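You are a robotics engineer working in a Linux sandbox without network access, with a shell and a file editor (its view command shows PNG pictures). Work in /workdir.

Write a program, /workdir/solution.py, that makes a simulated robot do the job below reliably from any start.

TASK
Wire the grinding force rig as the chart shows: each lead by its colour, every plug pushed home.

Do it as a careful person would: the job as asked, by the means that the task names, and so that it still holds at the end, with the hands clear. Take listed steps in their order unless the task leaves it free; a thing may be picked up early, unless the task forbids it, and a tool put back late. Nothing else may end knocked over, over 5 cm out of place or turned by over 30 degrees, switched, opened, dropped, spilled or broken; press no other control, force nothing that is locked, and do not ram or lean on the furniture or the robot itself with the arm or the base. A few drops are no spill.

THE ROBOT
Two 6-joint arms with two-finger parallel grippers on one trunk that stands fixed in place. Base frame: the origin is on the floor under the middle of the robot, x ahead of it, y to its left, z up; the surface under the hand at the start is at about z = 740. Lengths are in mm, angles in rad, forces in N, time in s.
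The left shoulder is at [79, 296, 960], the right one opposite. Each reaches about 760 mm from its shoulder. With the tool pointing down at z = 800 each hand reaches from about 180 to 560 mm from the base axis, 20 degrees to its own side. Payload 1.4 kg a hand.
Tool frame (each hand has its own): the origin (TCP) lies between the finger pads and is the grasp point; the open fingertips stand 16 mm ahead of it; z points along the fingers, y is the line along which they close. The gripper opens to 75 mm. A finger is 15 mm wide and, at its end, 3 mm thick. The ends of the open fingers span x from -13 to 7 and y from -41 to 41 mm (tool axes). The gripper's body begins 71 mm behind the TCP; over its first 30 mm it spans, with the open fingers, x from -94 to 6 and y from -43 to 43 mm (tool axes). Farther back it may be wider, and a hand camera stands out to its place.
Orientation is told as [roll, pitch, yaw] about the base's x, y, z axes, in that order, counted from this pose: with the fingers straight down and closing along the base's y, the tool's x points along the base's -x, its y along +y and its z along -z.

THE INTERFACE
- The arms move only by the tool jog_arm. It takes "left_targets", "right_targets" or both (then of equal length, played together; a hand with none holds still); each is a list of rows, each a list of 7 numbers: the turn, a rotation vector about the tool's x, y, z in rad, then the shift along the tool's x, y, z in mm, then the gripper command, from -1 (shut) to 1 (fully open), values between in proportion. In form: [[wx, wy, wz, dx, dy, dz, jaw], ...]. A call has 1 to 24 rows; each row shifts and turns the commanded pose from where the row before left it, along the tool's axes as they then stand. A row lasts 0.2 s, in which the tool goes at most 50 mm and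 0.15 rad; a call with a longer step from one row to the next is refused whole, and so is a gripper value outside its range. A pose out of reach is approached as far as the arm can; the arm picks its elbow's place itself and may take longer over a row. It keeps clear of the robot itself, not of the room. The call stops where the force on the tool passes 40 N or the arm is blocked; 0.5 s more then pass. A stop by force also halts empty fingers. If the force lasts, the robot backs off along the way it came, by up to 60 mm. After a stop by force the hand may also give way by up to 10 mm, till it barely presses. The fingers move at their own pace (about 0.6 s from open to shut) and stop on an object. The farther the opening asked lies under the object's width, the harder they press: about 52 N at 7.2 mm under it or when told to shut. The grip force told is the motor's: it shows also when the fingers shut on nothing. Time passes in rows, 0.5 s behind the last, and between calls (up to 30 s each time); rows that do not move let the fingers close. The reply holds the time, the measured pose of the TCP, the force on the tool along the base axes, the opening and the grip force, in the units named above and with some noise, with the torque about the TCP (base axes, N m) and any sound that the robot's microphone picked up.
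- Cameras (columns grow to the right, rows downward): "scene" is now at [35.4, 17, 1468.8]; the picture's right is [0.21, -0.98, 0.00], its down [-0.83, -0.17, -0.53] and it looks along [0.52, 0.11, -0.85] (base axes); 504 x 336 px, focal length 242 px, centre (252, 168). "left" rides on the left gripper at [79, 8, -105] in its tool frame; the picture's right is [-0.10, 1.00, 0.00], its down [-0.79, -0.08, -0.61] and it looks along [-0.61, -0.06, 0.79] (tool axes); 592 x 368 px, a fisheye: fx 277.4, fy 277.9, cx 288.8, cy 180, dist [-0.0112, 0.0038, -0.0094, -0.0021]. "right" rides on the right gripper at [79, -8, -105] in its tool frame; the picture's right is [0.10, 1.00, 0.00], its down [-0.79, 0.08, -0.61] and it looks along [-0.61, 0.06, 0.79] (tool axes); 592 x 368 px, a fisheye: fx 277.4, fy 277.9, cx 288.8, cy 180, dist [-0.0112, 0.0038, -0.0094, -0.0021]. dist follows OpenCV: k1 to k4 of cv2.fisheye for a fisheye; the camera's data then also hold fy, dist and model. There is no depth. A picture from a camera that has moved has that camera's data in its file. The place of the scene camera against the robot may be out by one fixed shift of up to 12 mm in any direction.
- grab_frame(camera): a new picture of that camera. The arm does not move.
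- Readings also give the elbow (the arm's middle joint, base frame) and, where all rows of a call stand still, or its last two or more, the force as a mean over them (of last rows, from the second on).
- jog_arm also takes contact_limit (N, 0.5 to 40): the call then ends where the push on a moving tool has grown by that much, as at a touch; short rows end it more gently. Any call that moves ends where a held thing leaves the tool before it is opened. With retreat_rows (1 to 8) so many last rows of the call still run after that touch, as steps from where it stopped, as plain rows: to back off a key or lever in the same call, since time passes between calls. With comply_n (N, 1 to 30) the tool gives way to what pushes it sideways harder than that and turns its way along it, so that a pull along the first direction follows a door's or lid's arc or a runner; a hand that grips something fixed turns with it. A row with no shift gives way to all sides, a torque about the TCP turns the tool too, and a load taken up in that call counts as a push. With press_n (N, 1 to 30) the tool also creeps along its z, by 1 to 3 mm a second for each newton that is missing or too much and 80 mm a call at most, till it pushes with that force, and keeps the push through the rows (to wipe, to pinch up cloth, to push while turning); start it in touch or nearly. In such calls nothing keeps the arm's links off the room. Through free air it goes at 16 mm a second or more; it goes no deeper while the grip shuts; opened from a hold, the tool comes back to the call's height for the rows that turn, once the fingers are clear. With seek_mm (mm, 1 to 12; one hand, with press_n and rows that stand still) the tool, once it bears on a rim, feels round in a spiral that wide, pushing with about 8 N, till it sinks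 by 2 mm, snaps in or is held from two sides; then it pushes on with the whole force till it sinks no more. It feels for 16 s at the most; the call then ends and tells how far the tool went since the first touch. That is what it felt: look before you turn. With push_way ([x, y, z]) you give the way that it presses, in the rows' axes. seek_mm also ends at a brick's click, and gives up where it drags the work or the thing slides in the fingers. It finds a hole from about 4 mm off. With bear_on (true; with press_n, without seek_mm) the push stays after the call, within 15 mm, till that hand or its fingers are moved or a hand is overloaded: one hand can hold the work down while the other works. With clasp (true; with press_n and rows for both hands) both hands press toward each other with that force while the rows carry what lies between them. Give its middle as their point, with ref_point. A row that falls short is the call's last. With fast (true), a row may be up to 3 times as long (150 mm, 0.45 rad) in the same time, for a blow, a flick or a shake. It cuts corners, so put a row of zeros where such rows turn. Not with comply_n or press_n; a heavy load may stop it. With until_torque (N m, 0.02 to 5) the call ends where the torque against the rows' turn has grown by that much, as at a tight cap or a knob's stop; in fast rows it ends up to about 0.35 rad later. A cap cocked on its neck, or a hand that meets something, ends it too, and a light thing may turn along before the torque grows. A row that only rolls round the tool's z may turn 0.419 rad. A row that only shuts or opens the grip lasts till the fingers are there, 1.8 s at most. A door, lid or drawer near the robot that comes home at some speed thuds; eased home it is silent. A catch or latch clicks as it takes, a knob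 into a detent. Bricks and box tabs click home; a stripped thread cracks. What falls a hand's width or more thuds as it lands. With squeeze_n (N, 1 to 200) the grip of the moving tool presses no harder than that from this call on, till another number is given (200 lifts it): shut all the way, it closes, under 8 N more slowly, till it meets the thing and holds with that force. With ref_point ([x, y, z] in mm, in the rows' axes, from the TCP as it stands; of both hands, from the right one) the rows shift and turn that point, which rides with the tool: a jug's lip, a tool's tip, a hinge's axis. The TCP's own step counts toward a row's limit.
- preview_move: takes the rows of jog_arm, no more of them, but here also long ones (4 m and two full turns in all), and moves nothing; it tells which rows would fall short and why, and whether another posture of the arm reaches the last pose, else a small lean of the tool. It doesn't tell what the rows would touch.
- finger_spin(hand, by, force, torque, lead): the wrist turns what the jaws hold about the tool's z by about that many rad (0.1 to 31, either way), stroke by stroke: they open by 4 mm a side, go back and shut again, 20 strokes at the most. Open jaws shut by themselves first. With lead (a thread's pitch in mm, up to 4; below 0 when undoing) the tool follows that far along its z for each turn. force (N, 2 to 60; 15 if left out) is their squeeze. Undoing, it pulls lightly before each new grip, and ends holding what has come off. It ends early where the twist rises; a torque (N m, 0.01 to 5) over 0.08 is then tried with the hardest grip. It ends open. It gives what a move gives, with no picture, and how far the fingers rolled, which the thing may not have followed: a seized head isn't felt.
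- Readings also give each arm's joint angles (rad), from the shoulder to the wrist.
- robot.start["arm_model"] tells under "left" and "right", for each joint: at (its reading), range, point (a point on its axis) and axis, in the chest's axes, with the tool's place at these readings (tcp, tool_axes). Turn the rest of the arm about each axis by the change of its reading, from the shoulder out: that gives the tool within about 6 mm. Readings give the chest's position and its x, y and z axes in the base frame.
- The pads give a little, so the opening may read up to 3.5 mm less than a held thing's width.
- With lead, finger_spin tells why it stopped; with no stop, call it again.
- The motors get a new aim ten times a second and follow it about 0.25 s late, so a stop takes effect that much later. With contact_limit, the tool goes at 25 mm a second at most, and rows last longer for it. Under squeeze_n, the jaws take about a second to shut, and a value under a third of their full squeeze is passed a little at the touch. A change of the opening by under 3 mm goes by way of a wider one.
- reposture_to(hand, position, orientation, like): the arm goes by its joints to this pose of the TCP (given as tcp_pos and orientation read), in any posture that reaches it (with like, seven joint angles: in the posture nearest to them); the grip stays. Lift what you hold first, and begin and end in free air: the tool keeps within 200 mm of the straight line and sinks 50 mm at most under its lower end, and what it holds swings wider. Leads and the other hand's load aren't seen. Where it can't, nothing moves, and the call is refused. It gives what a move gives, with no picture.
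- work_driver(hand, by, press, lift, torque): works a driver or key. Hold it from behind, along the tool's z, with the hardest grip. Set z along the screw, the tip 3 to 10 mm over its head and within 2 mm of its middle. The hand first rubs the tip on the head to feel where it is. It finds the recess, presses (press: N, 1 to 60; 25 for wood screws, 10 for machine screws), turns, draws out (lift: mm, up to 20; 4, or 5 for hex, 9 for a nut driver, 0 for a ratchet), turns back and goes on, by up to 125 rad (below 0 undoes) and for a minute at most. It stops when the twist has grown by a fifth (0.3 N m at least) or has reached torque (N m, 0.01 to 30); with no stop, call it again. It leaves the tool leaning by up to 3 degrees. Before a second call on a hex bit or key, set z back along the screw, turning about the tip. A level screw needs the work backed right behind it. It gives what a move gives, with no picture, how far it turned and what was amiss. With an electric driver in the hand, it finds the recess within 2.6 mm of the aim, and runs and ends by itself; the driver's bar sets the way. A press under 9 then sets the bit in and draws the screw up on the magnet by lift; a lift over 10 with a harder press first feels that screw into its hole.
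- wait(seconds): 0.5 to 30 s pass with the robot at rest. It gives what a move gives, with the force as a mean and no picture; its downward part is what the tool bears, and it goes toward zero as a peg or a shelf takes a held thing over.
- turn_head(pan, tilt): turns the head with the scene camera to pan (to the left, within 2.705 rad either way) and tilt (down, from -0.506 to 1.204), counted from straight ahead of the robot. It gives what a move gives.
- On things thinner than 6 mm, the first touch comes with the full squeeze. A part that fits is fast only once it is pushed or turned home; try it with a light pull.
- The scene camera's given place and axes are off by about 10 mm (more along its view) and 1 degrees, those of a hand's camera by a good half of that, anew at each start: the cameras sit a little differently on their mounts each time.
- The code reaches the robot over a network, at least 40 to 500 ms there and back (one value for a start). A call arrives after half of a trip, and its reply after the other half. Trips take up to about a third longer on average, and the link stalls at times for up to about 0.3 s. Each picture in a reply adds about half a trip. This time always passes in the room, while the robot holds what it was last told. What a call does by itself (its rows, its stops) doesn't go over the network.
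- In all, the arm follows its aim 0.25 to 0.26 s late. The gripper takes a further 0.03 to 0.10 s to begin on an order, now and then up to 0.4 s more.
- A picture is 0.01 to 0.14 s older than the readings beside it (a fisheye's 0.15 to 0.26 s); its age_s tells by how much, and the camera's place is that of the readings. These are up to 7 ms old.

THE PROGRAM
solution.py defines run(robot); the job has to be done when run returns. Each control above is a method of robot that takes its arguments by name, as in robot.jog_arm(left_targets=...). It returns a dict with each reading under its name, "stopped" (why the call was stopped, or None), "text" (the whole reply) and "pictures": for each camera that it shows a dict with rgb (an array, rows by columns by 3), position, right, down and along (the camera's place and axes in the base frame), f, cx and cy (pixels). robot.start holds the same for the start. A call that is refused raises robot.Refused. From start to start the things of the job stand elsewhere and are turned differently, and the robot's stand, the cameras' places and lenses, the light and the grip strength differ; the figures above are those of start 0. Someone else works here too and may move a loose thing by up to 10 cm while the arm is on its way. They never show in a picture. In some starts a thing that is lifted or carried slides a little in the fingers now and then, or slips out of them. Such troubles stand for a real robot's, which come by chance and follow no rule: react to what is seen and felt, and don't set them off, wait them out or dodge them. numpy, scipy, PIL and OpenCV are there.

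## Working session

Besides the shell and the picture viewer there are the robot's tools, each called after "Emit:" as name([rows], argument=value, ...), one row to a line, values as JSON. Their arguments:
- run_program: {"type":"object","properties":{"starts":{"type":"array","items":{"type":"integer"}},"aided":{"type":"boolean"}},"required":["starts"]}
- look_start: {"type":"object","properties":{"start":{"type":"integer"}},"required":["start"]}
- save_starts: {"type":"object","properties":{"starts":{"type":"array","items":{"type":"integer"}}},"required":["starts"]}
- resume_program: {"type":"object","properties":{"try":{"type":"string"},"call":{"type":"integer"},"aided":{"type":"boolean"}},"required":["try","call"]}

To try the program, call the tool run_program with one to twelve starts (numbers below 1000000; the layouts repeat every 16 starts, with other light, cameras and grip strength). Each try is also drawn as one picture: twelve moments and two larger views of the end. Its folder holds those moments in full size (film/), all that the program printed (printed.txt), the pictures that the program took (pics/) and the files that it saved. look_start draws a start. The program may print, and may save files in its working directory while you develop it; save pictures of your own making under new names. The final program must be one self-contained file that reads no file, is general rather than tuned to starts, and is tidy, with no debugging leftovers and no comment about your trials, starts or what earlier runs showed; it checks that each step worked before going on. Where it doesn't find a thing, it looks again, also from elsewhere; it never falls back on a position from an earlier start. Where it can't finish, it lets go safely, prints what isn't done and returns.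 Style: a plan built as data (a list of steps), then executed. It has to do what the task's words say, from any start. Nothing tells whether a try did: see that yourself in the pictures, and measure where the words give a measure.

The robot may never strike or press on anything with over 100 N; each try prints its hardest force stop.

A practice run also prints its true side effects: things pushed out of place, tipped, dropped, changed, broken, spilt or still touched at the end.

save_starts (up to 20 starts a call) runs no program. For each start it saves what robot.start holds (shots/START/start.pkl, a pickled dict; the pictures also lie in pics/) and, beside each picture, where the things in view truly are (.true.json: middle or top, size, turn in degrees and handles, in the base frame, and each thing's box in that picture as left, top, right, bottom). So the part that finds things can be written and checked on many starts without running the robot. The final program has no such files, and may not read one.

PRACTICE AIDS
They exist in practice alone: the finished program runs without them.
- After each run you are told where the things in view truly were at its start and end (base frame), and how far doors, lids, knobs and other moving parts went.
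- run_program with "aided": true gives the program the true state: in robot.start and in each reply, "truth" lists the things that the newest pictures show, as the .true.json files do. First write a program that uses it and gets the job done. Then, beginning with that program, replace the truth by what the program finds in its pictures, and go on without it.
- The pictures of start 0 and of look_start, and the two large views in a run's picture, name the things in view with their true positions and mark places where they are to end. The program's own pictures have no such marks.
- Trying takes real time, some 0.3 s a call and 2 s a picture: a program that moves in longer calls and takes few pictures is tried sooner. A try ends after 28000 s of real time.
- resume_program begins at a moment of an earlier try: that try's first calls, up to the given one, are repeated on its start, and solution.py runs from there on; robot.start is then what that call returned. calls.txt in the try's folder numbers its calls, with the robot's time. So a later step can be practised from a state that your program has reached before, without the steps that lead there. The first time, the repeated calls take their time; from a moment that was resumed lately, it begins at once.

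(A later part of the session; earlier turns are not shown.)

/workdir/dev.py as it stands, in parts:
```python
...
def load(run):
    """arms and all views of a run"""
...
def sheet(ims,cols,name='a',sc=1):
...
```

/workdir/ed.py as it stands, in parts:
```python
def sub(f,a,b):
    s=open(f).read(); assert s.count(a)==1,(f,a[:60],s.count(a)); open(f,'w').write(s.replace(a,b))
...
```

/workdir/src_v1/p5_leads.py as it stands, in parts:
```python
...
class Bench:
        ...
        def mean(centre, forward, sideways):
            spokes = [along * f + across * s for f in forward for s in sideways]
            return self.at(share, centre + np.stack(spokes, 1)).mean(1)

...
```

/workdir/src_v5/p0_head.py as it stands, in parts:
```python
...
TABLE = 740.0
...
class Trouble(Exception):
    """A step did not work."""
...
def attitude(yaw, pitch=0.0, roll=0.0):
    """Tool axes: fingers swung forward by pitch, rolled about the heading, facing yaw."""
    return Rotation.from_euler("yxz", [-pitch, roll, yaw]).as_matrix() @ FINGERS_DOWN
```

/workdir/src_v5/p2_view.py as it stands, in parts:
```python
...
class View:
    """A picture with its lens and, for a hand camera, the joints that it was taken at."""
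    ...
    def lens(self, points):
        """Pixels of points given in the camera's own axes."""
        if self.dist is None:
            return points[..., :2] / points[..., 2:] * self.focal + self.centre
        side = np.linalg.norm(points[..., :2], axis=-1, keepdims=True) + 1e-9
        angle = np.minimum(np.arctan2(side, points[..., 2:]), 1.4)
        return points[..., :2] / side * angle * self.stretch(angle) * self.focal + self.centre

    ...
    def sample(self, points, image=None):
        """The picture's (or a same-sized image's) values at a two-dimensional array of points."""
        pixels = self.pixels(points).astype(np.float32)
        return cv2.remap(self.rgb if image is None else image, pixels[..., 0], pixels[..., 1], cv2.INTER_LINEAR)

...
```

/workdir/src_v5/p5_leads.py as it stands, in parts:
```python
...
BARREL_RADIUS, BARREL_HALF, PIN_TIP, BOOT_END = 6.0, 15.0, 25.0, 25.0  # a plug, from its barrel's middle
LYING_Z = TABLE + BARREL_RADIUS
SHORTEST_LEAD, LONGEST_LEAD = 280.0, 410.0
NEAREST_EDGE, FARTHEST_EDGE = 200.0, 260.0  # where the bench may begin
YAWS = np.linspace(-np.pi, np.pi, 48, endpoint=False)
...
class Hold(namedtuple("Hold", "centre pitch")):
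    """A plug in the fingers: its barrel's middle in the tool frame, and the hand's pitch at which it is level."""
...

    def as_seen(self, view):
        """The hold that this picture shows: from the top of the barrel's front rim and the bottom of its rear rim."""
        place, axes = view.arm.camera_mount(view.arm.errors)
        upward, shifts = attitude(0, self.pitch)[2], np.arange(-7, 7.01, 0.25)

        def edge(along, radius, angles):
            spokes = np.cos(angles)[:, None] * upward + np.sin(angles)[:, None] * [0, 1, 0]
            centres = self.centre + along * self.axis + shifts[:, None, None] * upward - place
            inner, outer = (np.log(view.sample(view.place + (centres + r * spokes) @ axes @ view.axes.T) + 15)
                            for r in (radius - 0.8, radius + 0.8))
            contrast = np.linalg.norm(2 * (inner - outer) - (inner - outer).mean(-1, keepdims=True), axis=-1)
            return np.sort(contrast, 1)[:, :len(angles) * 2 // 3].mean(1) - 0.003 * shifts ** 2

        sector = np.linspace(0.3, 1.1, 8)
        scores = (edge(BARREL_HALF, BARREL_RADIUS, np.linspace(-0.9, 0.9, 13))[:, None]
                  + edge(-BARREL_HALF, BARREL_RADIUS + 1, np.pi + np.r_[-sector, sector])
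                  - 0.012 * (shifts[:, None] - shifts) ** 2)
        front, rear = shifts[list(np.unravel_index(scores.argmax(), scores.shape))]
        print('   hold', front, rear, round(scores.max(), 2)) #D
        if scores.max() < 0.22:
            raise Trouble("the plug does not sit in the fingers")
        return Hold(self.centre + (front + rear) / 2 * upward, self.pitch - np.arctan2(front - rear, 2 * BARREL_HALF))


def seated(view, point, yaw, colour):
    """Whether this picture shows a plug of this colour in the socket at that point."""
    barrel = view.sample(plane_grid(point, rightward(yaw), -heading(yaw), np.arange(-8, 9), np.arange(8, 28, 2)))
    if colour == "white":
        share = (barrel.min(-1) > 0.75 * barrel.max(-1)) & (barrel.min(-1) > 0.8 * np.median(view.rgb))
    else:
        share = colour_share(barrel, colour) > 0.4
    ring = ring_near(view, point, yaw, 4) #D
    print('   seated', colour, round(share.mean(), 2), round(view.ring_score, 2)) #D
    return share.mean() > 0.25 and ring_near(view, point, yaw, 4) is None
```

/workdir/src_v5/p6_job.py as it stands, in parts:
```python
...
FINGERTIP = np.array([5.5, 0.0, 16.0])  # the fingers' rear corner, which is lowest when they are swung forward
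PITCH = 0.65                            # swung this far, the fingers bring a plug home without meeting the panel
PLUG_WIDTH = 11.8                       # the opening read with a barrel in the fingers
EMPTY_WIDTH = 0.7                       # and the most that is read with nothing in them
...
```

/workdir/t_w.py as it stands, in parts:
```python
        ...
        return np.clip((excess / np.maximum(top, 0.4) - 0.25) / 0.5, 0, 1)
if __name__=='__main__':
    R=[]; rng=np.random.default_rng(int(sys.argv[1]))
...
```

View /workdir/v/a.png

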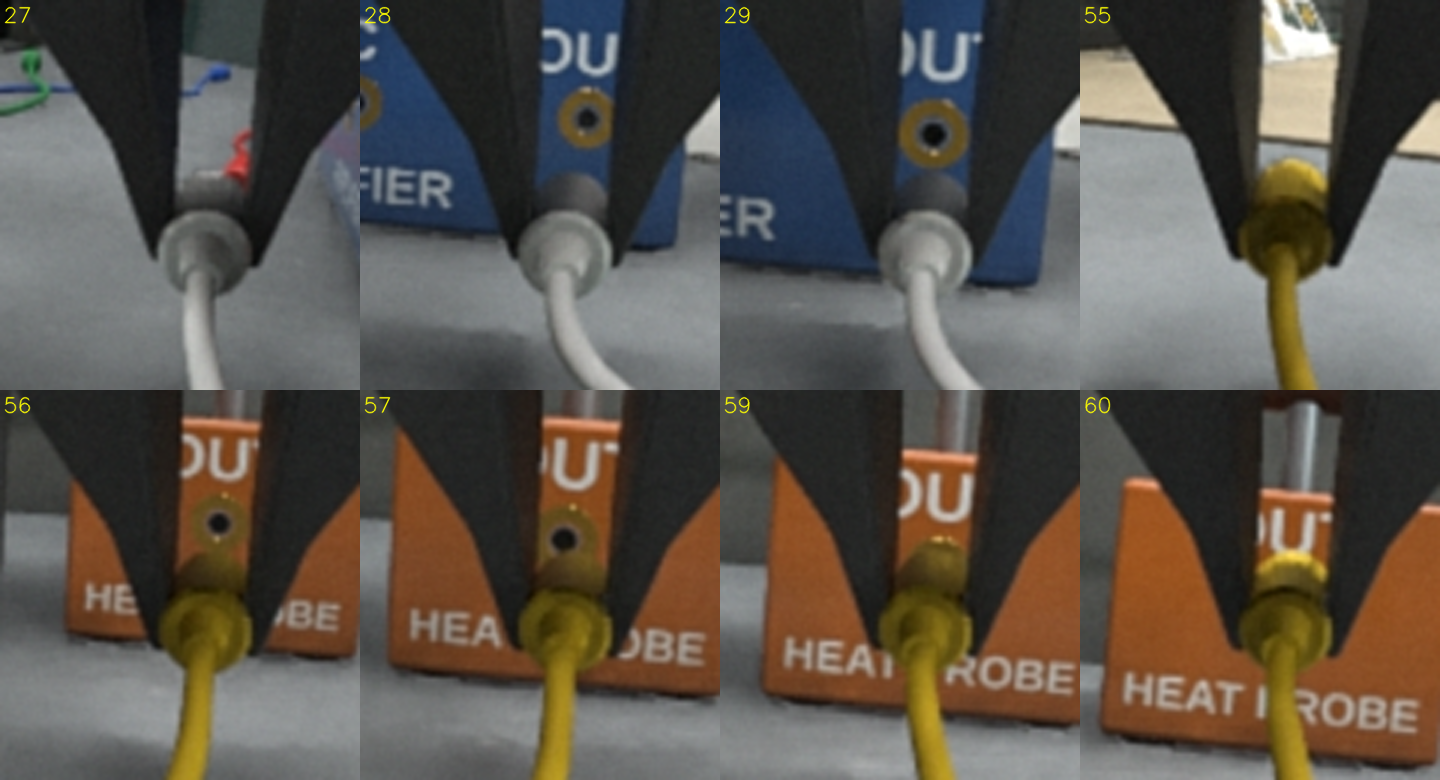

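```bash
cd /workdir && cat > t_h3.py <<'E'
from dev import *
import io,contextlib
data=[]
for d in sorted(glob.glob('runs/057_*')+glob.glob('runs/035_*')+glob.glob('runs/041_*61')):
    run=d[5:]; arms,V=load(run); ex=pickle.load(open(d+'/extra.pkl','rb')); hold=None
    for e in ex:
        if e[0] in arms: arms[e[0]].errors=e[1]
    for e in ex:
        if e[0]=='hold': seq=dict(run=run,colour=e[2],hold=tuple(e[3]),pics=[]); data.append(seq)
        if e[0] in('hold','aim'):
            v=V[e[1]]; seq['mount']=v.arm.camera_mount(v.arm.errors)
            seq['pics'].append((e[1],v.rgb[100:290,210:370].astype(np.float16),v.focal,v.centre-[210,100],v.dist))
pickle.dump(data,open('v/holds.pkl','wb')); print(len(data),sum(len(s['pics']) for s in data))
E
python3 t_h3.py
cat > t_h4.py <<'E'
from dev import *
data=pickle.load(open('v/holds.pkl','rb'))
class A:
    errors=None
    def camera_mount(s,e): return s.m
def mk(seq,k):
    i,rgb,f,c,dist=seq['pics'][k]; v=View.__new__(View); v.rgb=rgb.astype(np.float32); v.focal=f; v.centre=c; v.dist=dist; v.place=np.zeros(3); v.axes=np.eye(3); v.arm=A(); v.arm.m=seq['mount']; return v
shifts=np.arange(-7,7.01,.25)
def edges(self,view):
    place,axes=view.arm.m; upward=attitude(0,self.pitch)[2]
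    def edge(along,radius,angles):
        spokes=np.cos(angles)[:,None]*upward+np.sin(angles)[:,None]*[0,1,0]
        centres=self.centre+along*self.axis+shifts[:,None,None]*upward-place
        inner,outer=(np.log(view.sample(view.place+(centres+r*spokes)@axes@view.axes.T)+15) for r in (radius-.8,radius+.8))
        contrast=np.linalg.norm(2*(inner-outer)-(inner-outer).mean(-1,keepdims=True),axis=-1)
        return np.sort(contrast,1)[:,:len(angles)*2//3].mean(1)
    sector=np.linspace(.3,1.1,8)
    return edge(BARREL_HALF,BARREL_RADIUS,np.linspace(-.9,.9,13)),edge(-BARREL_HALF,BARREL_RADIUS+1,np.pi+np.r_[-sector,sector]),edge(-BARREL_HALF,BARREL_RADIUS+1,np.linspace(-.8,.8,13)),upward
def old(F,R,T): return (F-.003*shifts**2)[:,None]+R-.003*shifts**2-.012*(shifts[:,None]-shifts)**2
def geo(F,R,T): return 2*np.sqrt(F[:,None]*R)-.003*shifts[:,None]**2-.003*shifts**2-.012*(shifts[:,None]-shifts)**2
def top(F,R,T): return old(F,R+T,0)
def cube(F,R,T): return 3*np.cbrt(F[:,None]*R*(T+.05))-.003*shifts[:,None]**2-.003*shifts**2-.012*(shifts[:,None]-shifts)**2
def geot(F,R,T): return geo(F,R,T)+.5*T
def est(h,v,fn):
    F,R,T,up=edges(h,v); s=fn(F,R,T); f,r=shifts[list(np.unravel_index(s.argmax(),s.shape))]
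    return Hold(h.centre+(f+r)/2*up,h.pitch-np.arctan2(f-r,30)),f,r,s.max()
if __name__=='__main__':
  for fn in (old,geo,top,cube,geot):
    J=[];bad=[];rec=[];S=[]
    for seq in data:
        h=Hold(*seq['hold'])
        for k in range(len(seq['pics'])):
            v=mk(seq,k); h,f,r,s=est(h,v,fn); S.append(s)
            if k: 
                J.append(max(abs(f),abs(r)))
                if J[-1]>2.4: bad.append((seq['run'][4:],seq['pics'][k][0],seq['colour'],float(f),float(r),round(float(s),2)))
            if k==2:
                for d in (-5,-3,3,5):
                    _,f,r,_=est(Hold(h.centre-d*attitude(0,h.pitch)[2],h.pitch),v,fn); rec.append(max(abs(f-d),abs(r-d))<1.3)
    print(fn.__name__,np.bincount(np.array(J,int)),'recover',np.mean(rec).round(3),'min',np.sort(S)[:3]); print('   ',bad)
E
python3 t_h4.py
```

```text
250 761
old [469  31   5   2   1   1   1   1] recover 0.964 min [0.4  0.49 0.52]
    [('start35', 68, 'white', -3.75, -2.0, 0.52), ('start54', 64, 'white', -2.5, -0.5, 0.62), ('start20', 48, 'yellow', -5.0, 0.0, 1.93), ('start53', 29, 'white', -7.0, -5.5, 0.79), ('start53', 57, 'yellow', -6.0, -4.5, 1.09), ('start53', 59, 'yellow', 0.0, 4.5, 1.16), ('start58', 66, 'white', 3.25, 0.5, 0.93)]
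geo [469  31   5   4   0   1   1] recover 0.978 min [0.39 0.42 0.45]
    [('start35', 68, 'white', -3.25, 0.5, 0.42), ('start43', 48, 'white', 3.5, 0.25, 1.1), ('start54', 64, 'white', -2.5, -0.5, 0.56), ('start20', 48, 'yellow', -5.0, 0.0, 1.89), ('start53', 56, 'yellow', -6.0, -0.25, 1.51), ('start56', 66, 'green', 2.5, 0.0, 1.95), ('start56', 67, 'green', -3.0, -0.75, 1.35), ('start58', 66, 'white', 3.0, 0.25, 0.87)]
top [469  31   8   2   0   1] recover 0.985 min [1.06 1.08 1.09]
    [('start35', 68, 'white', -3.75, 0.5, 1.64), ('start54', 64, 'white', -2.5, -0.25, 1.06), ('start20', 48, 'yellow', -5.0, 0.0, 3.15), ('start58', 66, 'white', 3.25, 0.0, 1.94)]
cube [467  24  10   6   2   1   1] recover 0.984 min [1.   1.05 1.06]
    [('start32', 40, 'yellow', 2.5, 1.0, 2.05), ('start35', 68, 'white', -3.25, 0.75, 1.1), ('start43', 48, 'white', 3.5, -0.5, 1.31), ('start54', 64, 'white', -2.5, -0.25, 1.0), ('start55', 28, 'white', 3.5, 0.0, 1.83), ('start20', 48, 'yellow', -5.0, 0.0, 3.15), ('start53', 56, 'yellow', -6.0, 0.0, 2.21), ('start56', 30, 'white', 3.5, -0.25, 1.31), ('start56', 66, 'green', 2.5, 0.0, 2.59), ('start56', 67, 'green', -3.0, -0.25, 1.82), ('start57', 44, 'white', -4.25, 0.0, 1.64), ('start58', 66, 'white', 3.25, 0.0, 1.74), ('start60', 48, 'white', 4.0, 0.25, 1.97)]
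geot [469  28   7   4   1   1   1] recover 0.983 min [0.76 0.8  0.87]
    [('start35', 68, 'white', -3.0, 0.25, 0.91), ('start43', 48, 'white', 3.5, 0.25, 1.17), ('start54', 64, 'white', -2.5, -0.25, 0.76), ('start20', 48, 'yellow', -5.0, 0.0, 2.5), ('start53', 56, 'yellow', -6.0, -0.25, 1.81), ('start56', 66, 'green', 2.5, -0.25, 2.27), ('start56', 67, 'green', -3.0, -0.25, 1.54), ('start57', 44, 'white', 4.25, 0.25, 1.25), ('start58', 66, 'white', 3.0, 0.0, 1.33)]
```

```bash
cd /workdir && cat > t_h5.py <<'E'
from t_h4 import *
ims=[]
for run,pic in eval(sys.argv[1]):
    seq=[s for s in data if s['run']==run and pic in [p[0] for p in s['pics']]][0]; h=Hold(*seq['hold'])
    for k in range(min(3,len(seq['pics']))):
        v=mk(seq,k); h,f,r,s=est(h,v,top); pl,ax=v.arm.m
        im=cv2.resize(np.clip(v.rgb*1.3,0,255).astype(np.uint8),None,fx=4,fy=4,interpolation=cv2.INTER_CUBIC)
        upv=attitude(0,h.pitch)[2]; an=np.linspace(-1,1,7)
        for al,rad,aa in((15,6,an),(-15,7,np.r_[an,an+np.pi])):
            P=h.centre+al*h.axis+rad*(np.cos(aa)[:,None]*upv+np.sin(aa)[:,None]*[0,1,0])
            for p in v.lens((P-pl)@ax): cv2.circle(im,tuple(np.round(p*4+1.5).astype(int)),1,(255,0,255),-1)
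        c=np.round(v.lens((h.centre-pl)@ax)*4).astype(int)
        im=np.ascontiguousarray(im[c[1]-150:c[1]+150,c[0]-110:c[0]+110][::-1,::-1]); ims.append(txt(im,f'{run[4:]} {seq["pics"][k][0]} {f} {r} p{h.pitch:.2f}'))
sheet(ims,6)
E
python3 t_h5.py "[('057_start20',48),('035_start35',68),('057_start58',66),('035_start54',64),('057_start53',29),('057_start53',57)]"
```

```text
(no output)
```

View /workdir/v/a.png

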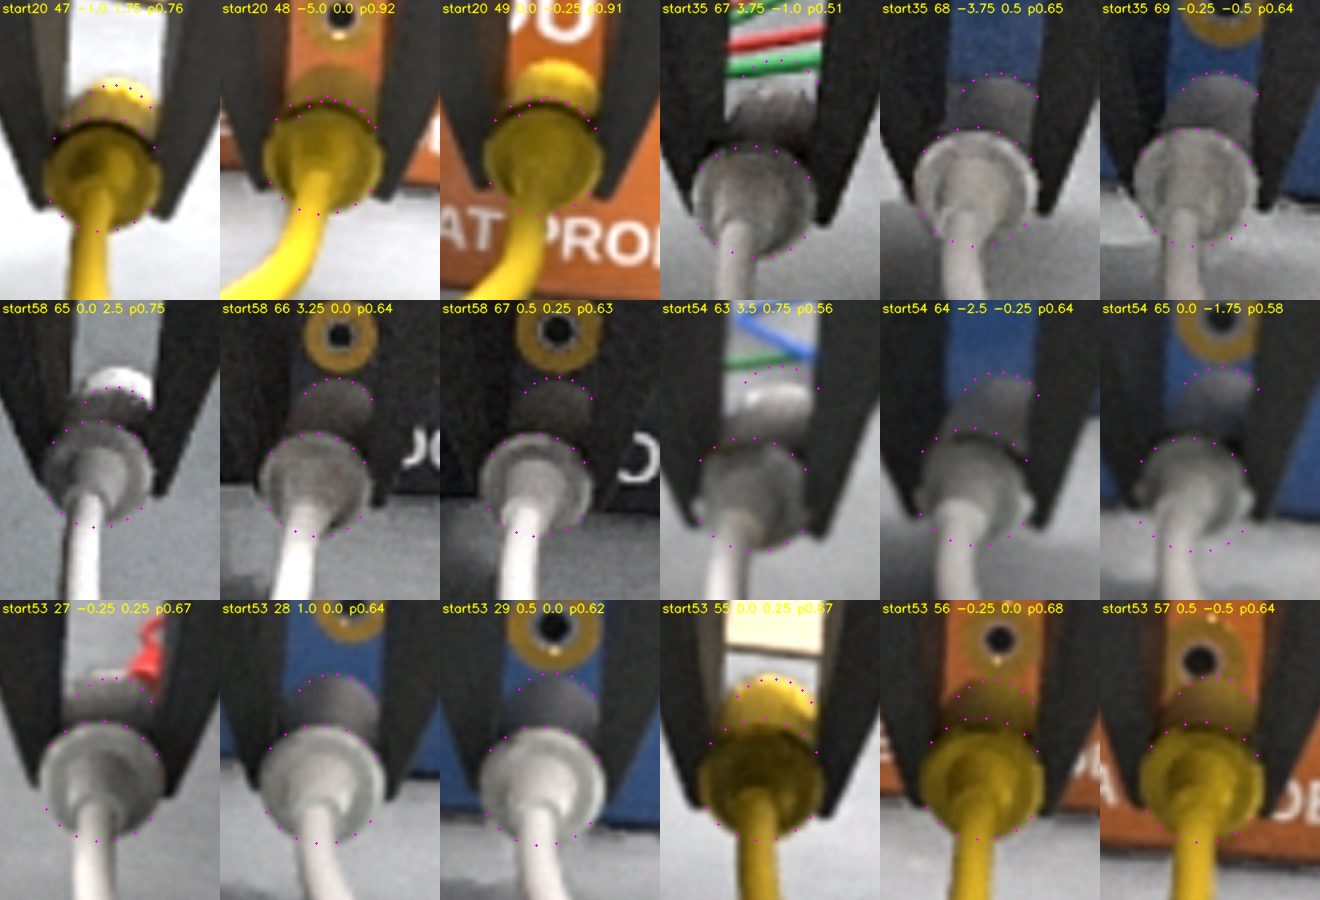

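```bash
cd /workdir && cat > t_h6.py <<'E'
from t_h4 import *
def est2(h,v,k,p):
    F,R,T,up=edges(h,v); pit=h.pitch-np.arctan2(shifts[:,None]-shifts,30)
    s=(F-.003*shifts**2)[:,None]+R+T-.006*shifts**2-k*abs((pit-PITCH)/.1)**p
    i=np.unravel_index(s.argmax(),s.shape); f,r=shifts[list(i)]
    return Hold(h.centre+(f+r)/2*up,pit[i]),f,r,s.max()
for k,p in ((.1,2),(.15,2),(.2,2),(.06,3),(.1,3)):
    J=[];bad=[];rec=[];S=[];P=[];D=[]
    for seq in data:
        h=h0=Hold(*seq['hold'])
        for n in range(len(seq['pics'])):
            v=mk(seq,n); h,f,r,s=est2(h,v,k,p); S.append(s); P.append(h.pitch); h0=est(h0,v,top)[0]
            if n==2: D.append(np.linalg.norm(h.tip-h0.tip))
            if n: 
                J.append(max(abs(f),abs(r)))
                if J[-1]>2.4: bad.append((seq['run'][4:],seq['pics'][n][0],seq['colour'],float(f),float(r),round(float(s),2)))
            if n==2:
                for d in (-5,-3,3,5):
                    _,f,r,_=est2(Hold(h.centre-d*attitude(0,h.pitch)[2],h.pitch),v,k,p); rec.append(max(abs(f-d),abs(r-d))<1.3)
    print(k,p,np.bincount(np.array(J,int)),'recover',np.mean(rec).round(3),'min',np.sort(S)[:3],'pitch',np.quantile(P,[0,.02,.5,.98,1]),'tip',np.sort(D)[-6:]); print('   ',bad)
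E
python3 t_h6.py; grep -n "hold" src/p5_leads.py | head
```

```text
0.1 2 [466  32   9   3   0   1] recover 0.982 min [1.08 1.09 1.12] pitch [0.51 0.6  0.66 0.71 0.76] tip [0.38 0.67 0.67 3.33 6.94 7.95]
    [('start32', 40, 'yellow', 2.5, 0.0, 2.44), ('start32', 41, 'yellow', -2.5, -0.75, 2.24), ('start35', 68, 'white', -3.75, 0.5, 1.85), ('start43', 48, 'white', 3.5, -1.25, 1.54), ('start54', 64, 'white', -2.75, -0.25, 1.12), ('start20', 59, 'yellow', 5.75, 0.25, 1.59), ('start58', 66, 'white', 3.25, 0.0, 2.07)]
0.15 2 [469  32   7   2   0   1] recover 0.99 min [1.08 1.08 1.12] pitch [0.51 0.6  0.66 0.7  0.75] tip [0.42 0.67 0.67 3.33 6.94 7.95]
    [('start32', 40, 'yellow', 2.5, 0.0, 2.44), ('start32', 41, 'yellow', -2.5, -0.75, 2.23), ('start35', 68, 'white', -3.75, 0.5, 1.85), ('start54', 64, 'white', -2.75, -0.25, 1.12), ('start20', 59, 'yellow', 5.75, 0.25, 1.55), ('start58', 66, 'white', 3.25, 0.0, 2.07)]
0.2 2 [470  32   6   2   0   1] recover 0.992 min [1.07 1.08 1.12] pitch [0.52 0.6  0.66 0.7  0.75] tip [0.67 0.67 0.67 3.33 6.94 7.95]
    [('start32', 40, 'yellow', 2.5, 0.0, 2.43), ('start35', 68, 'white', -3.25, 0.5, 1.84), ('start54', 64, 'white', -2.75, -0.25, 1.12), ('start20', 59, 'yellow', 5.75, 0.25, 1.51), ('start58', 66, 'white', 3.25, 0.0, 2.06)]
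0.06 3 [465  32  10   3   0   1] recover 0.977 min [1.08 1.1  1.12] pitch [0.51 0.6  0.66 0.71 0.76] tip [0.34 0.38 0.66 0.67 6.94 7.95]
    [('start32', 40, 'yellow', 2.5, 0.0, 2.45), ('start32', 41, 'yellow', -2.5, -0.75, 2.24), ('start35', 68, 'white', -3.75, 0.5, 1.85), ('start43', 48, 'white', 3.5, -1.25, 1.55), ('start54', 64, 'white', -2.75, -0.25, 1.12), ('start20', 59, 'yellow', 5.75, 0.25, 1.62), ('start58', 66, 'white', 3.25, 0.0, 2.07)]
0.1 3 [465  33  10   2   0   1] recover 0.984 min [1.08 1.1  1.12] pitch [0.52 0.6  0.66 0.71 0.75] tip [0.33 0.33 0.42 0.67 6.94 7.95]
    [('start32', 40, 'yellow', 2.5, 0.0, 2.44), ('start32', 41, 'yellow', -2.5, -0.75, 2.24), ('start35', 68, 'white', -3.25, 0.5, 1.84), ('start54', 64, 'white', -2.75, -0.25, 1.12), ('start20', 59, 'yellow', 5.75, 0.25, 1.6), ('start58', 66, 'white', 3.25, 0.0, 2.07)]
239:        """The hold that this picture shows: from the top of the barrel's front rim and the bottom of its rear rim."""
256:        print('   hold', front, rear, round(scores.max(), 2)) #D
```

```bash
cd /workdir && python3 - <<'E'
from ed import *
f='src/p5_leads.py'
s=open(f).read()
a=s.index('    def as_seen(self, view):'); b=s.index('def seated(')
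s=s[:a]+'''    def as_seen(self, view):
        """The hold that this picture shows: from the top of the barrel's front rim and from its rear rim."""
        place, axes = view.arm.camera_mount(view.arm.errors)
        upward, shifts = attitude(0, self.pitch)[2], np.arange(-7, 7.01, 0.25)

        def edge(along, radius, angles):
            spokes = np.cos(angles)[:, None] * upward + np.sin(angles)[:, None] * [0, 1, 0]
            centres = self.centre + along * self.axis + shifts[:, None, None] * upward - place
            inner, outer = (np.log(view.sample(view.place + (centres + r * spokes) @ axes @ view.axes.T) + 15)
                            for r in (radius - 0.8, radius + 0.8))
            contrast = np.linalg.norm(2 * (inner - outer) - (inner - outer).mean(-1, keepdims=True), axis=-1)
            return np.sort(contrast, 1)[:, :len(angles) * 2 // 3].mean(1) - 0.003 * shifts ** 2

        top, beside_cable = np.linspace(-0.85, 0.85, 13), np.pi + np.outer([-1, 1], np.linspace(0.3, 1.1, 8)).ravel()
        pitches = self.pitch - np.arctan2(shifts[:, None] - shifts, 2 * BARREL_HALF)
        scores = (edge(BARREL_HALF, BARREL_RADIUS, top)[:, None] - 20 * (pitches - PITCH) ** 2
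                  + edge(-BARREL_HALF, BARREL_RADIUS + 1, top) + edge(-BARREL_HALF, BARREL_RADIUS + 1, beside_cable))
        front, rear = np.unravel_index(scores.argmax(), scores.shape)
        print('   hold', shifts[front], shifts[rear], round(scores.max(), 2)) #D
        if scores.max() < 0.45:
            raise Trouble("the plug does not sit in the fingers")
        return Hold(self.centre + (shifts[front] + shifts[rear]) / 2 * upward, pitches[front, rear])


'''+s[b:]
open(f,'w').write(s)
sub('src/p6_job.py','PITCH = 0.65                            # swung this far, the fingers bring a plug home without meeting the panel\n','')
sub(f,'LYING_Z = TABLE + BARREL_RADIUS\n','LYING_Z = TABLE + BARREL_RADIUS\nPITCH = 0.65  # swung this far forward, the fingers bring a plug home without meeting the panel\n')
E
cat > t_h7.py <<'E'
from t_h4 import *
import io,contextlib
ims=[];S=[]
for seq in data:
    h=h0=Hold(*seq['hold']); hs=[];d=0
    for k in range(min(3,len(seq['pics']))):
        v=mk(seq,k)
        with contextlib.redirect_stdout(io.StringIO()) as o: h=h.as_seen(v)
        S.append(float(o.getvalue().split()[-1])); h0=est(h0,v,old)[0]; hs.append((v,h)); d=np.linalg.norm(h.tip-h0.tip)
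    if d>1.8 or (len(hs)==3 and np.linalg.norm(hs[1][1].tip-hs[2][1].tip)>2.2):
      for k,(v,h) in enumerate(hs):
        pl,ax=v.arm.m
        im=cv2.resize(np.clip(v.rgb*1.3,0,255).astype(np.uint8),None,fx=4,fy=4,interpolation=cv2.INTER_CUBIC)
        upv=attitude(0,h.pitch)[2]; an=np.linspace(-1,1,7)
        for al,rad,aa in((15,6,an),(-15,7,np.r_[an,an+np.pi])):
            P=h.centre+al*h.axis+rad*(np.cos(aa)[:,None]*upv+np.sin(aa)[:,None]*[0,1,0])
            for p in v.lens((P-pl)@ax): cv2.circle(im,tuple(np.round(p*4+1.5).astype(int)),1,(255,0,255),-1)
        c=np.round(v.lens((h.centre-pl)@ax)*4).astype(int)
        im=np.ascontiguousarray(im[c[1]-115:c[1]+115,c[0]-80:c[0]+80][::-1,::-1]); ims.append(txt(im,f'{seq["run"][9:]} {seq["pics"][k][0]} p{h.pitch:.2f} d{d:.1f}'))
print(np.sort(S)[:4],len(ims)); sheet(ims,9)
E
python3 t_h7.py
```

```text
[1.11 1.15 1.2  1.24] 24
```

View /workdir/v/a.png

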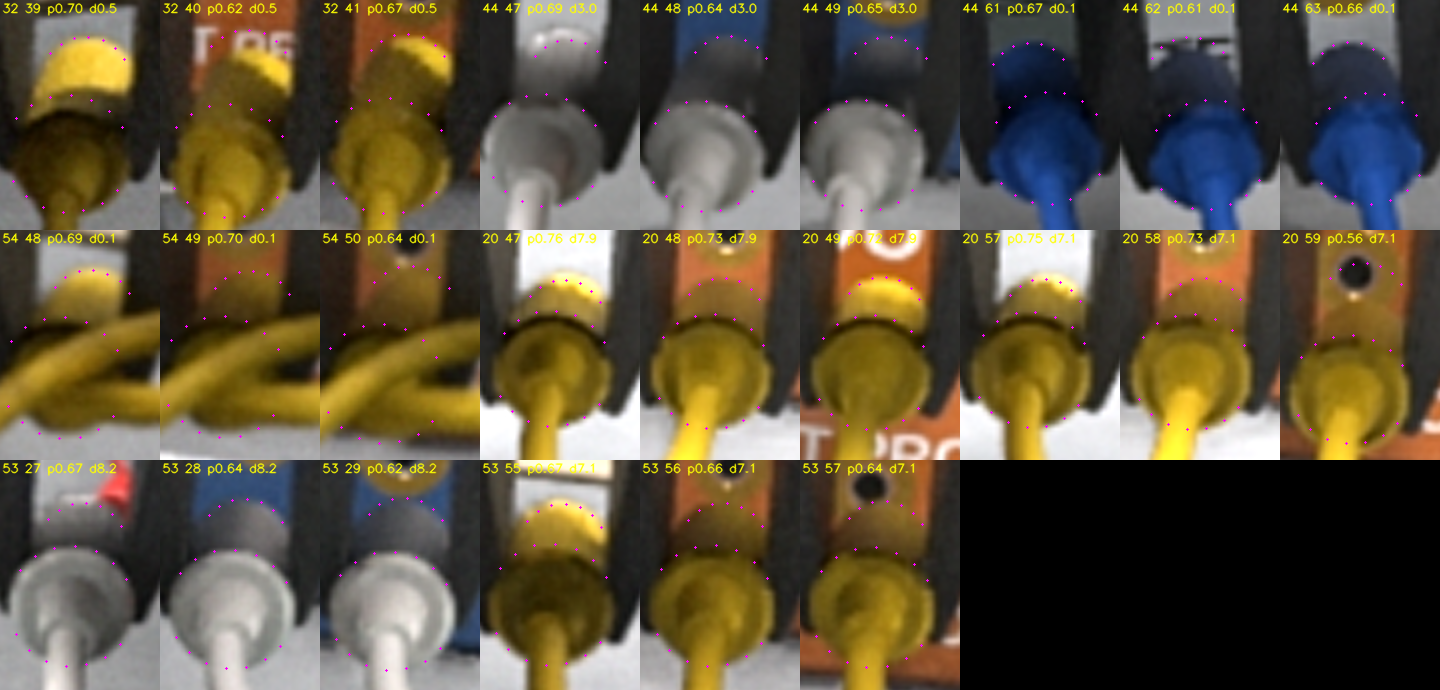

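```bash
cd /workdir; ls; wc -l src/*; cat src/p5_leads.py
```

```text
dev.py
ed.py
mk.sh
mont.py
old
pics
runs
shots
show.py
show2.py
solution.py
src
src_v1
src_v2
src_v3
src_v4
src_v5
start0
t_aim.py
t_bar.py
t_bar2.py
t_c.py
t_down.py
t_e.py
t_el.py
t_el2.py
t_f.py
t_f2.py
t_face.py
t_h.py
t_h2.py
t_h3.py
t_h4.py
t_h5.py
t_h6.py
t_h7.py
t_hz.py
t_id.py
t_id2.py
t_ins.py
t_l.py
t_m.py
t_n.py
t_o.py
t_o2.py
t_p.py
t_pe.py
t_q.py
t_qs.py
t_r.py
t_ru.py
t_s.py
t_sh.py
t_st.py
t_tr.py
t_un.py
t_w.py
t_w2.py
t_wp.py
t_wp2.py
t_x.py
v
   12 src/e_collect.py
   14 src/e_id.py
   17 src/e_log.py
   12 src/e_prev.py
   21 src/e_settle.py
    9 src/e_try.py
    7 src/e_unc.py
   84 src/p0_head.py
  227 src/p1_arm.py
  108 src/p2_view.py
  113 src/p3_rings.py
  182 src/p4_rig.py
  272 src/p5_leads.py
  677 src/p6_job.py
 1755 total

# ---------------------------------------------------------------- finding leads

BARREL_RADIUS, BARREL_HALF, PIN_TIP, BOOT_END = 6.0, 15.0, 25.0, 25.0  # a plug, from its barrel's middle
LYING_Z = TABLE + BARREL_RADIUS
PITCH = 0.65  # swung this far forward, the fingers bring a plug home without meeting the panel
SHORTEST_LEAD, LONGEST_LEAD = 280.0, 410.0
NEAREST_EDGE, FARTHEST_EDGE = 200.0, 260.0  # where the bench may begin
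YAWS = np.linspace(-np.pi, np.pi, 48, endpoint=False)
AHEAD = np.array([heading(yaw) for yaw in YAWS])

Plug = namedtuple("Plug", "centre yaw score covered", defaults=[False])


def colour_share(rgb, colour):
    """From 0 to 1: how much of each pixel has this strong colour, whatever the light on it."""
    red, green, blue = np.moveaxis(rgb, -1, 0)
    excess, full = {
        "red": (red - np.maximum(1.5 * green - 0.5 * blue, blue), 0.62),
        "green": (green - np.maximum(red, blue), 0.42),
        "blue": (blue - np.maximum(red, green), 0.42),
        "yellow": (np.minimum(red, 1.3 * green) - blue - np.maximum(green - red, 0), 0.62),
    }[colour]
    return np.clip(excess / (rgb.max(-1) + 12) / full, 0, 1)


def cylinder(centre, axis, radius, start, end):
    """Points on both rims of a cylinder."""
    side = unit(np.cross(axis, UP + [0.01, 0, 0]))
    angles = np.linspace(0, 2 * np.pi, 20, endpoint=False)[:, None]
    rim = centre + radius * (np.cos(angles) * side + np.sin(angles) * np.cross(side, axis))
    return np.vstack([rim + start * axis, rim + end * axis])


class Bench:
    """A hand camera's picture laid flat on the bench, as a map of each lead's colour."""

    def __init__(self, view, rig, middle, reach, step=1.0):
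        self.view, self.step = view, step
        self.corner = np.array([middle[0] - reach, middle[1] - reach, LYING_Z])
        steps = np.arange(0, 2 * reach, step)
        points = plane_grid(self.corner, heading(0), heading(np.pi / 2), steps, steps)
        covered = cv2.dilate(np.maximum(rig.hidden(view), view.fingers()), np.ones((7, 7)))
        self.seen = view.shows(points) & (view.sample(points, covered) < 0.5)
        self.rgb = view.sample(points)
        self.maps = {colour: colour_share(self.rgb, colour) * self.seen for colour in CHART if colour != "white"}
        self.maps["white"] = self.white_share() * (points[..., 0] > self.front_edge() + 6)
        self.hanging = {colour: rig.socket(socket) for socket, colour in rig.plugged.items()}
        self.covers = {colour: self.cover(colour) for colour in CHART}

    def front_edge(self):
        """The x of the bench's front edge: the last long, sharp line across the picture near the robot."""
        xs = np.arange(NEAREST_EDGE, FARTHEST_EDGE)
        points = plane_grid(self.view.place * [0, 1, 0] + TABLE * UP, heading(0), rightward(0), xs, np.arange(-200, 200, 4))
        light, shown = np.log(self.view.sample(points).mean(-1) + 15), self.view.shows(points)
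        shown = shown[:, 4:] & shown[:, :-4]
        sharp = (abs(light[:, 4:] - light[:, :-4]) > 0.12) & shown
        return xs[2:-2][sharp.sum(0) > np.maximum(0.6 * shown.sum(0), 12)].max(initial=NEAREST_EDGE)

    def white_share(self):
        """White is what is narrow and much lighter than the bench on both sides of it."""
        grey = self.rgb.min(-1) + 6
        plain = (self.seen & (grey > 0.6 * self.rgb.max(-1))).astype(np.float32)
        light, weight = (cv2.GaussianBlur(image, (0, 0), 12 / self.step) for image in (grey * plain, plain))
        bench = np.where(plain > 0, grey, light / (weight + 1e-6))
        bench = cv2.resize(bench, None, fx=0.5, fy=0.5, interpolation=cv2.INTER_AREA).clip(0, 255).astype(np.uint8)
        disc = cv2.getStructuringElement(cv2.MORPH_ELLIPSE, (int(13 / self.step) | 1,) * 2)
        bench = np.maximum(cv2.medianBlur(bench, int(22 / self.step) | 1), cv2.morphologyEx(bench, cv2.MORPH_OPEN, disc))
        excess = (grey / np.maximum(cv2.resize(bench, grey.shape[::-1]), 25) - 1) * plain
        top = cv2.dilate(cv2.GaussianBlur(excess, (0, 0), 1.0 / self.step), np.ones((int(7 / self.step) | 1,) * 2))
        return np.clip((excess / np.maximum(top, 0.4) - 0.25) / 0.5, 0, 1)

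    def cover(self, colour):
        """Mask of where a lead may be. A plugged one hangs in the air, nearer to the camera than the map has it."""
        _, labels, stats, _ = cv2.connectedComponentsWithStats((self.maps[colour] > 0.5).astype(np.uint8))
        large = stats[:, cv2.CC_STAT_AREA] * self.step ** 2 > (110 if colour == "white" else 20)
        mask = (large[labels] & (labels > 0)).astype(np.uint8)
        heights = np.arange(0, 38 if colour in self.hanging else 1, 3)
        nadir, scales = self.cells(self.view.place), 1 - heights / (self.view.place[2] - LYING_Z)
        return np.max([cv2.warpAffine(mask, np.c_[k * np.eye(2), (1 - k) * nadir], mask.shape) for k in scales], 0)

    def others(self, colour, among=CHART):
        return np.max([self.covers[other] * (other != colour and other in among) for other in CHART], 0)

    def cells(self, points):
        return (points[..., :2] - self.corner[:2]) / self.step

    def at(self, image, points, outside=0):
        """Values of a map at a two-dimensional array of points."""
        columns, rows = np.moveaxis(self.cells(points).astype(np.float32), -1, 0)
        return cv2.remap(np.asarray(image, np.float32), columns, rows, cv2.INTER_LINEAR, borderValue=outside)

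    def silhouette(self, centre, yaw):
        """Outlines, in cells, of the barrel and the boot of a plug that lies there."""
        place = self.view.place
        for shape in ((BARREL_RADIUS, -BARREL_HALF, BARREL_HALF), (3.5, -BOOT_END, -BARREL_HALF)):
            rays = cylinder(centre, heading(yaw), *shape) - place
            yield self.cells(place + rays * (LYING_Z - place[2]) / rays[:, 2:])

    def fit_plug(self, colour, centre, yaw):
        """The plug whose outline fits best near this guess; its score tells how well."""
        half = int(56 / self.step)
        corner = np.round(self.cells(centre)).astype(int) - half
        shape = (2 * half + 1,) * 2
        columns, rows = np.meshgrid(*(np.arange(shape[0], dtype=np.float32) + np.float32(c) for c in corner))
        share, seen = (cv2.remap(image.astype(np.float32), columns, rows, cv2.INTER_NEAREST)
                       for image in (self.maps[colour], self.seen))
        gain = share - 0.1 - 0.4 * seen

        def mask(x):
            barrel, boot = self.silhouette(centre + [x[0], x[1], 0], yaw + x[2] / 20)
            return np.maximum(outline(barrel, corner, shape), outline(boot, corner, shape))

        x = minimize(lambda x: -(mask(x) * gain).sum(), np.zeros(3), method="Nelder-Mead",
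                     options={"initial_simplex": np.vstack([np.zeros(3), 3 * np.eye(3)]), "xatol": 0.1, "fatol": 1e9}).x
        inside = mask(x)
        rim = cv2.dilate(inside, np.ones((int(6 / self.step) * 2 + 1,) * 2)) - inside
        score = (inside * share).sum() / (inside.sum() + 1) - (rim * (share + 0.5 - 0.5 * seen)).sum() / (rim.sum() + 1)
        return Plug(centre + [x[0], x[1], 0], wrap(yaw + x[2] / 20), score)

    def clutter(self, colour, spot, yaw, opening, radius, ahead):
        """Area (mm2) of other cables at a part of a lead, where the fingers would catch them."""
        along, across = np.arange(-16, ahead + 1.0), np.arange(-opening / 2 - 4, opening / 2 + 4.1)
        points = plane_grid(spot, rightward(yaw), heading(yaw), across, along)
        own = self.at(self.maps[colour], points) * (abs(across) > radius + 5.5)
        return (np.maximum(self.at(self.others(colour), points), own) > 0.5).sum()

    def room(self, taken):
        """Map of the distance to a mask."""
        return np.minimum(cv2.distanceTransform((taken == 0).astype(np.uint8), cv2.DIST_L2, 3), 1000) * self.step

    def headroom(self, colour, spots):
        """For each of a row of spots, how far aside of it the nearest other lead hangs."""
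        return self.at(self.room(self.others(colour, self.hanging)), spots[None], 1000)[0]

    def runs_under(self, colour, corner, along, back):
        """Whether a lead meets both sides of a device's corner, in line with a way under it and with no way round it."""
        steps = np.arange(134.0)[:, None]
        lines = np.array([steps * along, steps * back, (along + back) * (14 - steps / 3)]) - 14 * (along + back)
        at_front, at_side, round_it = self.at(self.maps[colour], corner + lines) > 0.5
        if round_it.any() or not at_front.any() or not at_side.any():
            return False
        u, v = np.median(steps[at_front]), np.median(steps[at_side])
        return u * v - 14 * (u + v) > 8 * np.hypot(u, v)

    def beyond(self, colour, spot, reach):
        """Mask of a lead but for its part within reach of a spot."""
        (rows, columns), (column, row) = np.indices(self.seen.shape), self.cells(spot)
        return (self.maps[colour] > 0.5) & (np.hypot(columns - column, rows - row) * self.step > reach)

    def peaks(self, colour, blur, spacing):
        """Spots where a colour lies thickest, the thickest first."""
        thick = cv2.GaussianBlur(self.maps[colour].astype(np.float32), (0, 0), blur / self.step)
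        cells = np.argwhere((thick > 0.42) & (thick == cv2.dilate(thick, np.ones((int(spacing / self.step),) * 2))))
        return [self.corner + np.array([column, row, 0]) * self.step
                for row, column in sorted(cells, key=lambda cell: -thick[tuple(cell)])]

    def round_about(self, colour, spot, forward, sideways):
        """Mean of a colour over a pattern of points, for each of the pattern's turns about a spot."""
        spokes = [AHEAD * f + np.cross(AHEAD, UP) * s for f in forward for s in sideways]
        return self.at(self.maps[colour], spot + np.stack(spokes, 1)).mean(1)

    def cable(self, colour, spot, yaw):
        """A cable's course from a spot on, followed in steps of 6 mm and across short gaps."""
        course, lost = [spot], 0
        while lost < 6 and len(course) < 75:
            fits = self.round_about(colour, course[-1], (4, 8, 12), (-1.5, 0, 1.5)) - 0.25 * wrap(YAWS - yaw) ** 2
            yaw = YAWS[fits.argmax()]
            course.append(course[-1] + 6 * heading(yaw))
            lost = 0 if fits.max() > 0.3 else lost + 1
        return np.array(course[:len(course) - lost])

    def tail(self, colour, plug):
        """The cable's course from a plug on."""
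        return self.cable(colour, plug.centre - BOOT_END * heading(plug.yaw), plug.yaw + np.pi)

    def courses(self, colour):
        """The stretches of a lead's cable that are in view."""
        found = []
        for spot in self.peaks(colour, 2.0, 20)[:20]:
            if spot[0] > NEAREST_EDGE and all(apart(course, spot).min() > 10 for course in found):
                yaw = YAWS[self.round_about(colour, spot, (-12, -6, 6, 12), (-1, 1)).argmax()]
                found.append(np.vstack([self.cable(colour, spot, yaw + np.pi)[:0:-1], self.cable(colour, spot, yaw)]))
        return [course for course in found if len(course) > 10]

    def plug_at(self, colour, spot):
        """The plug that a thick spot would be; it scores less where the colour runs on ahead, or no cable behind."""
        fits = (self.round_about(colour, spot, (-12, -6, 6, 12), (-3, 3))
                + self.round_about(colour, spot, (-25, -30, -35, -40), (-1, 1))
                - self.round_about(colour, spot, (32, 37, 42), (-1, 1))
                - self.round_about(colour, spot, (-8, 0, 8), (-12, 12)))
        plug = self.fit_plug(colour, spot, YAWS[fits.argmax()])
        ahead, across = heading(plug.yaw), rightward(plug.yaw)
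        onward = self.round_about(colour, plug.centre + BARREL_HALF * ahead, (15, 19, 23), (0,))
        top = plane_grid(plug.centre, across, ahead, np.arange(-4, 5), np.arange(-20, 12))
        tail = self.tail(colour, plug)
        bare = len(tail) < 6 and self.shows(tail[-1], 12)
        score = plug.score - 0.2 * onward[abs(wrap(YAWS - plug.yaw)) < 1].max() - 0.15 * bare
        return plug._replace(score=score, covered=self.at(self.others(colour), top).mean() > 0.06)

    def plugs(self, colour):
        """The loose plugs of a colour, the clearest first."""
        found = []
        for spot in self.peaks(colour, 5.5, 25)[:6]:
            plug = self.plug_at(colour, spot)
            clear = plug.score > (0.58 if self.behind_own_end(colour, plug) else 0.42)
            if clear and plug.centre[0] > NEAREST_EDGE and all(apart(plug.centre, old.centre) > 14 for old in found):
                found.append(plug)
        return sorted(found, key=lambda plug: -plug.score)

    def behind_own_end(self, colour, plug):
        """Whether the lead's plugged end, which looks thick from near by, stands in the line of sight."""
        if colour not in self.hanging:
            return False
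        point, yaw = self.hanging[colour]
        end = point - np.arange(0, 81, 10)[:, None] * heading(yaw) - self.view.place
        return np.linalg.norm(np.cross(end, unit(plug.centre - self.view.place)), axis=1).min() < 25

    def shows(self, spot, reach=30):
        steps = np.linspace(-reach, reach, 7)
        return self.at(self.seen, plane_grid(spot, heading(0), rightward(0), steps, steps)).mean() > 0.95


class Hold(namedtuple("Hold", "centre pitch")):
    """A plug in the fingers: its barrel's middle in the tool frame, and the hand's pitch at which it is level."""

    @property
    def axis(self):
        return attitude(0, self.pitch)[0]

    @property
    def tip(self):
        return self.centre + PIN_TIP * self.axis

    def pose(self, tip, yaw, roll=0.0, nod=0.0):
        rot = attitude(yaw, self.pitch + nod, roll)
        return tip - rot @ self.tip, rot

    def as_seen(self, view):
        """The hold that this picture shows: from the top of the barrel's front rim and from its rear rim."""
        place, axes = view.arm.camera_mount(view.arm.errors)
        upward, shifts = attitude(0, self.pitch)[2], np.arange(-7, 7.01, 0.25)

        def edge(along, radius, angles):
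            spokes = np.cos(angles)[:, None] * upward + np.sin(angles)[:, None] * [0, 1, 0]
            centres = self.centre + along * self.axis + shifts[:, None, None] * upward - place
            inner, outer = (np.log(view.sample(view.place + (centres + r * spokes) @ axes @ view.axes.T) + 15)
                            for r in (radius - 0.8, radius + 0.8))
            contrast = np.linalg.norm(2 * (inner - outer) - (inner - outer).mean(-1, keepdims=True), axis=-1)
            return np.sort(contrast, 1)[:, :len(angles) * 2 // 3].mean(1) - 0.003 * shifts ** 2

        top, beside_cable = np.linspace(-0.85, 0.85, 13), np.pi + np.outer([-1, 1], np.linspace(0.3, 1.1, 8)).ravel()
        pitches = self.pitch - np.arctan2(shifts[:, None] - shifts, 2 * BARREL_HALF)
        scores = (edge(BARREL_HALF, BARREL_RADIUS, top)[:, None] - 20 * (pitches - PITCH) ** 2
                  + edge(-BARREL_HALF, BARREL_RADIUS + 1, top) + edge(-BARREL_HALF, BARREL_RADIUS + 1, beside_cable))
        front, rear = np.unravel_index(scores.argmax(), scores.shape)
        print('   hold', shifts[front], shifts[rear], round(scores.max(), 2)) #D
        if scores.max() < 0.45:
            raise Trouble("the plug does not sit in the fingers")
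        return Hold(self.centre + (shifts[front] + shifts[rear]) / 2 * upward, pitches[front, rear])


def seated(view, point, yaw, colour):
    """Whether this picture shows a plug of this colour in the socket at that point."""
    barrel = view.sample(plane_grid(point, rightward(yaw), -heading(yaw), np.arange(-8, 9), np.arange(8, 28, 2)))
    if colour == "white":
        share = (barrel.min(-1) > 0.75 * barrel.max(-1)) & (barrel.min(-1) > 0.8 * np.median(view.rgb))
    else:
        share = colour_share(barrel, colour) > 0.4
    ring = ring_near(view, point, yaw, 4) #D
    print('   seated', colour, round(share.mean(), 2), round(view.ring_score, 2)) #D
    return share.mean() > 0.25 and ring_near(view, point, yaw, 4) is None
```

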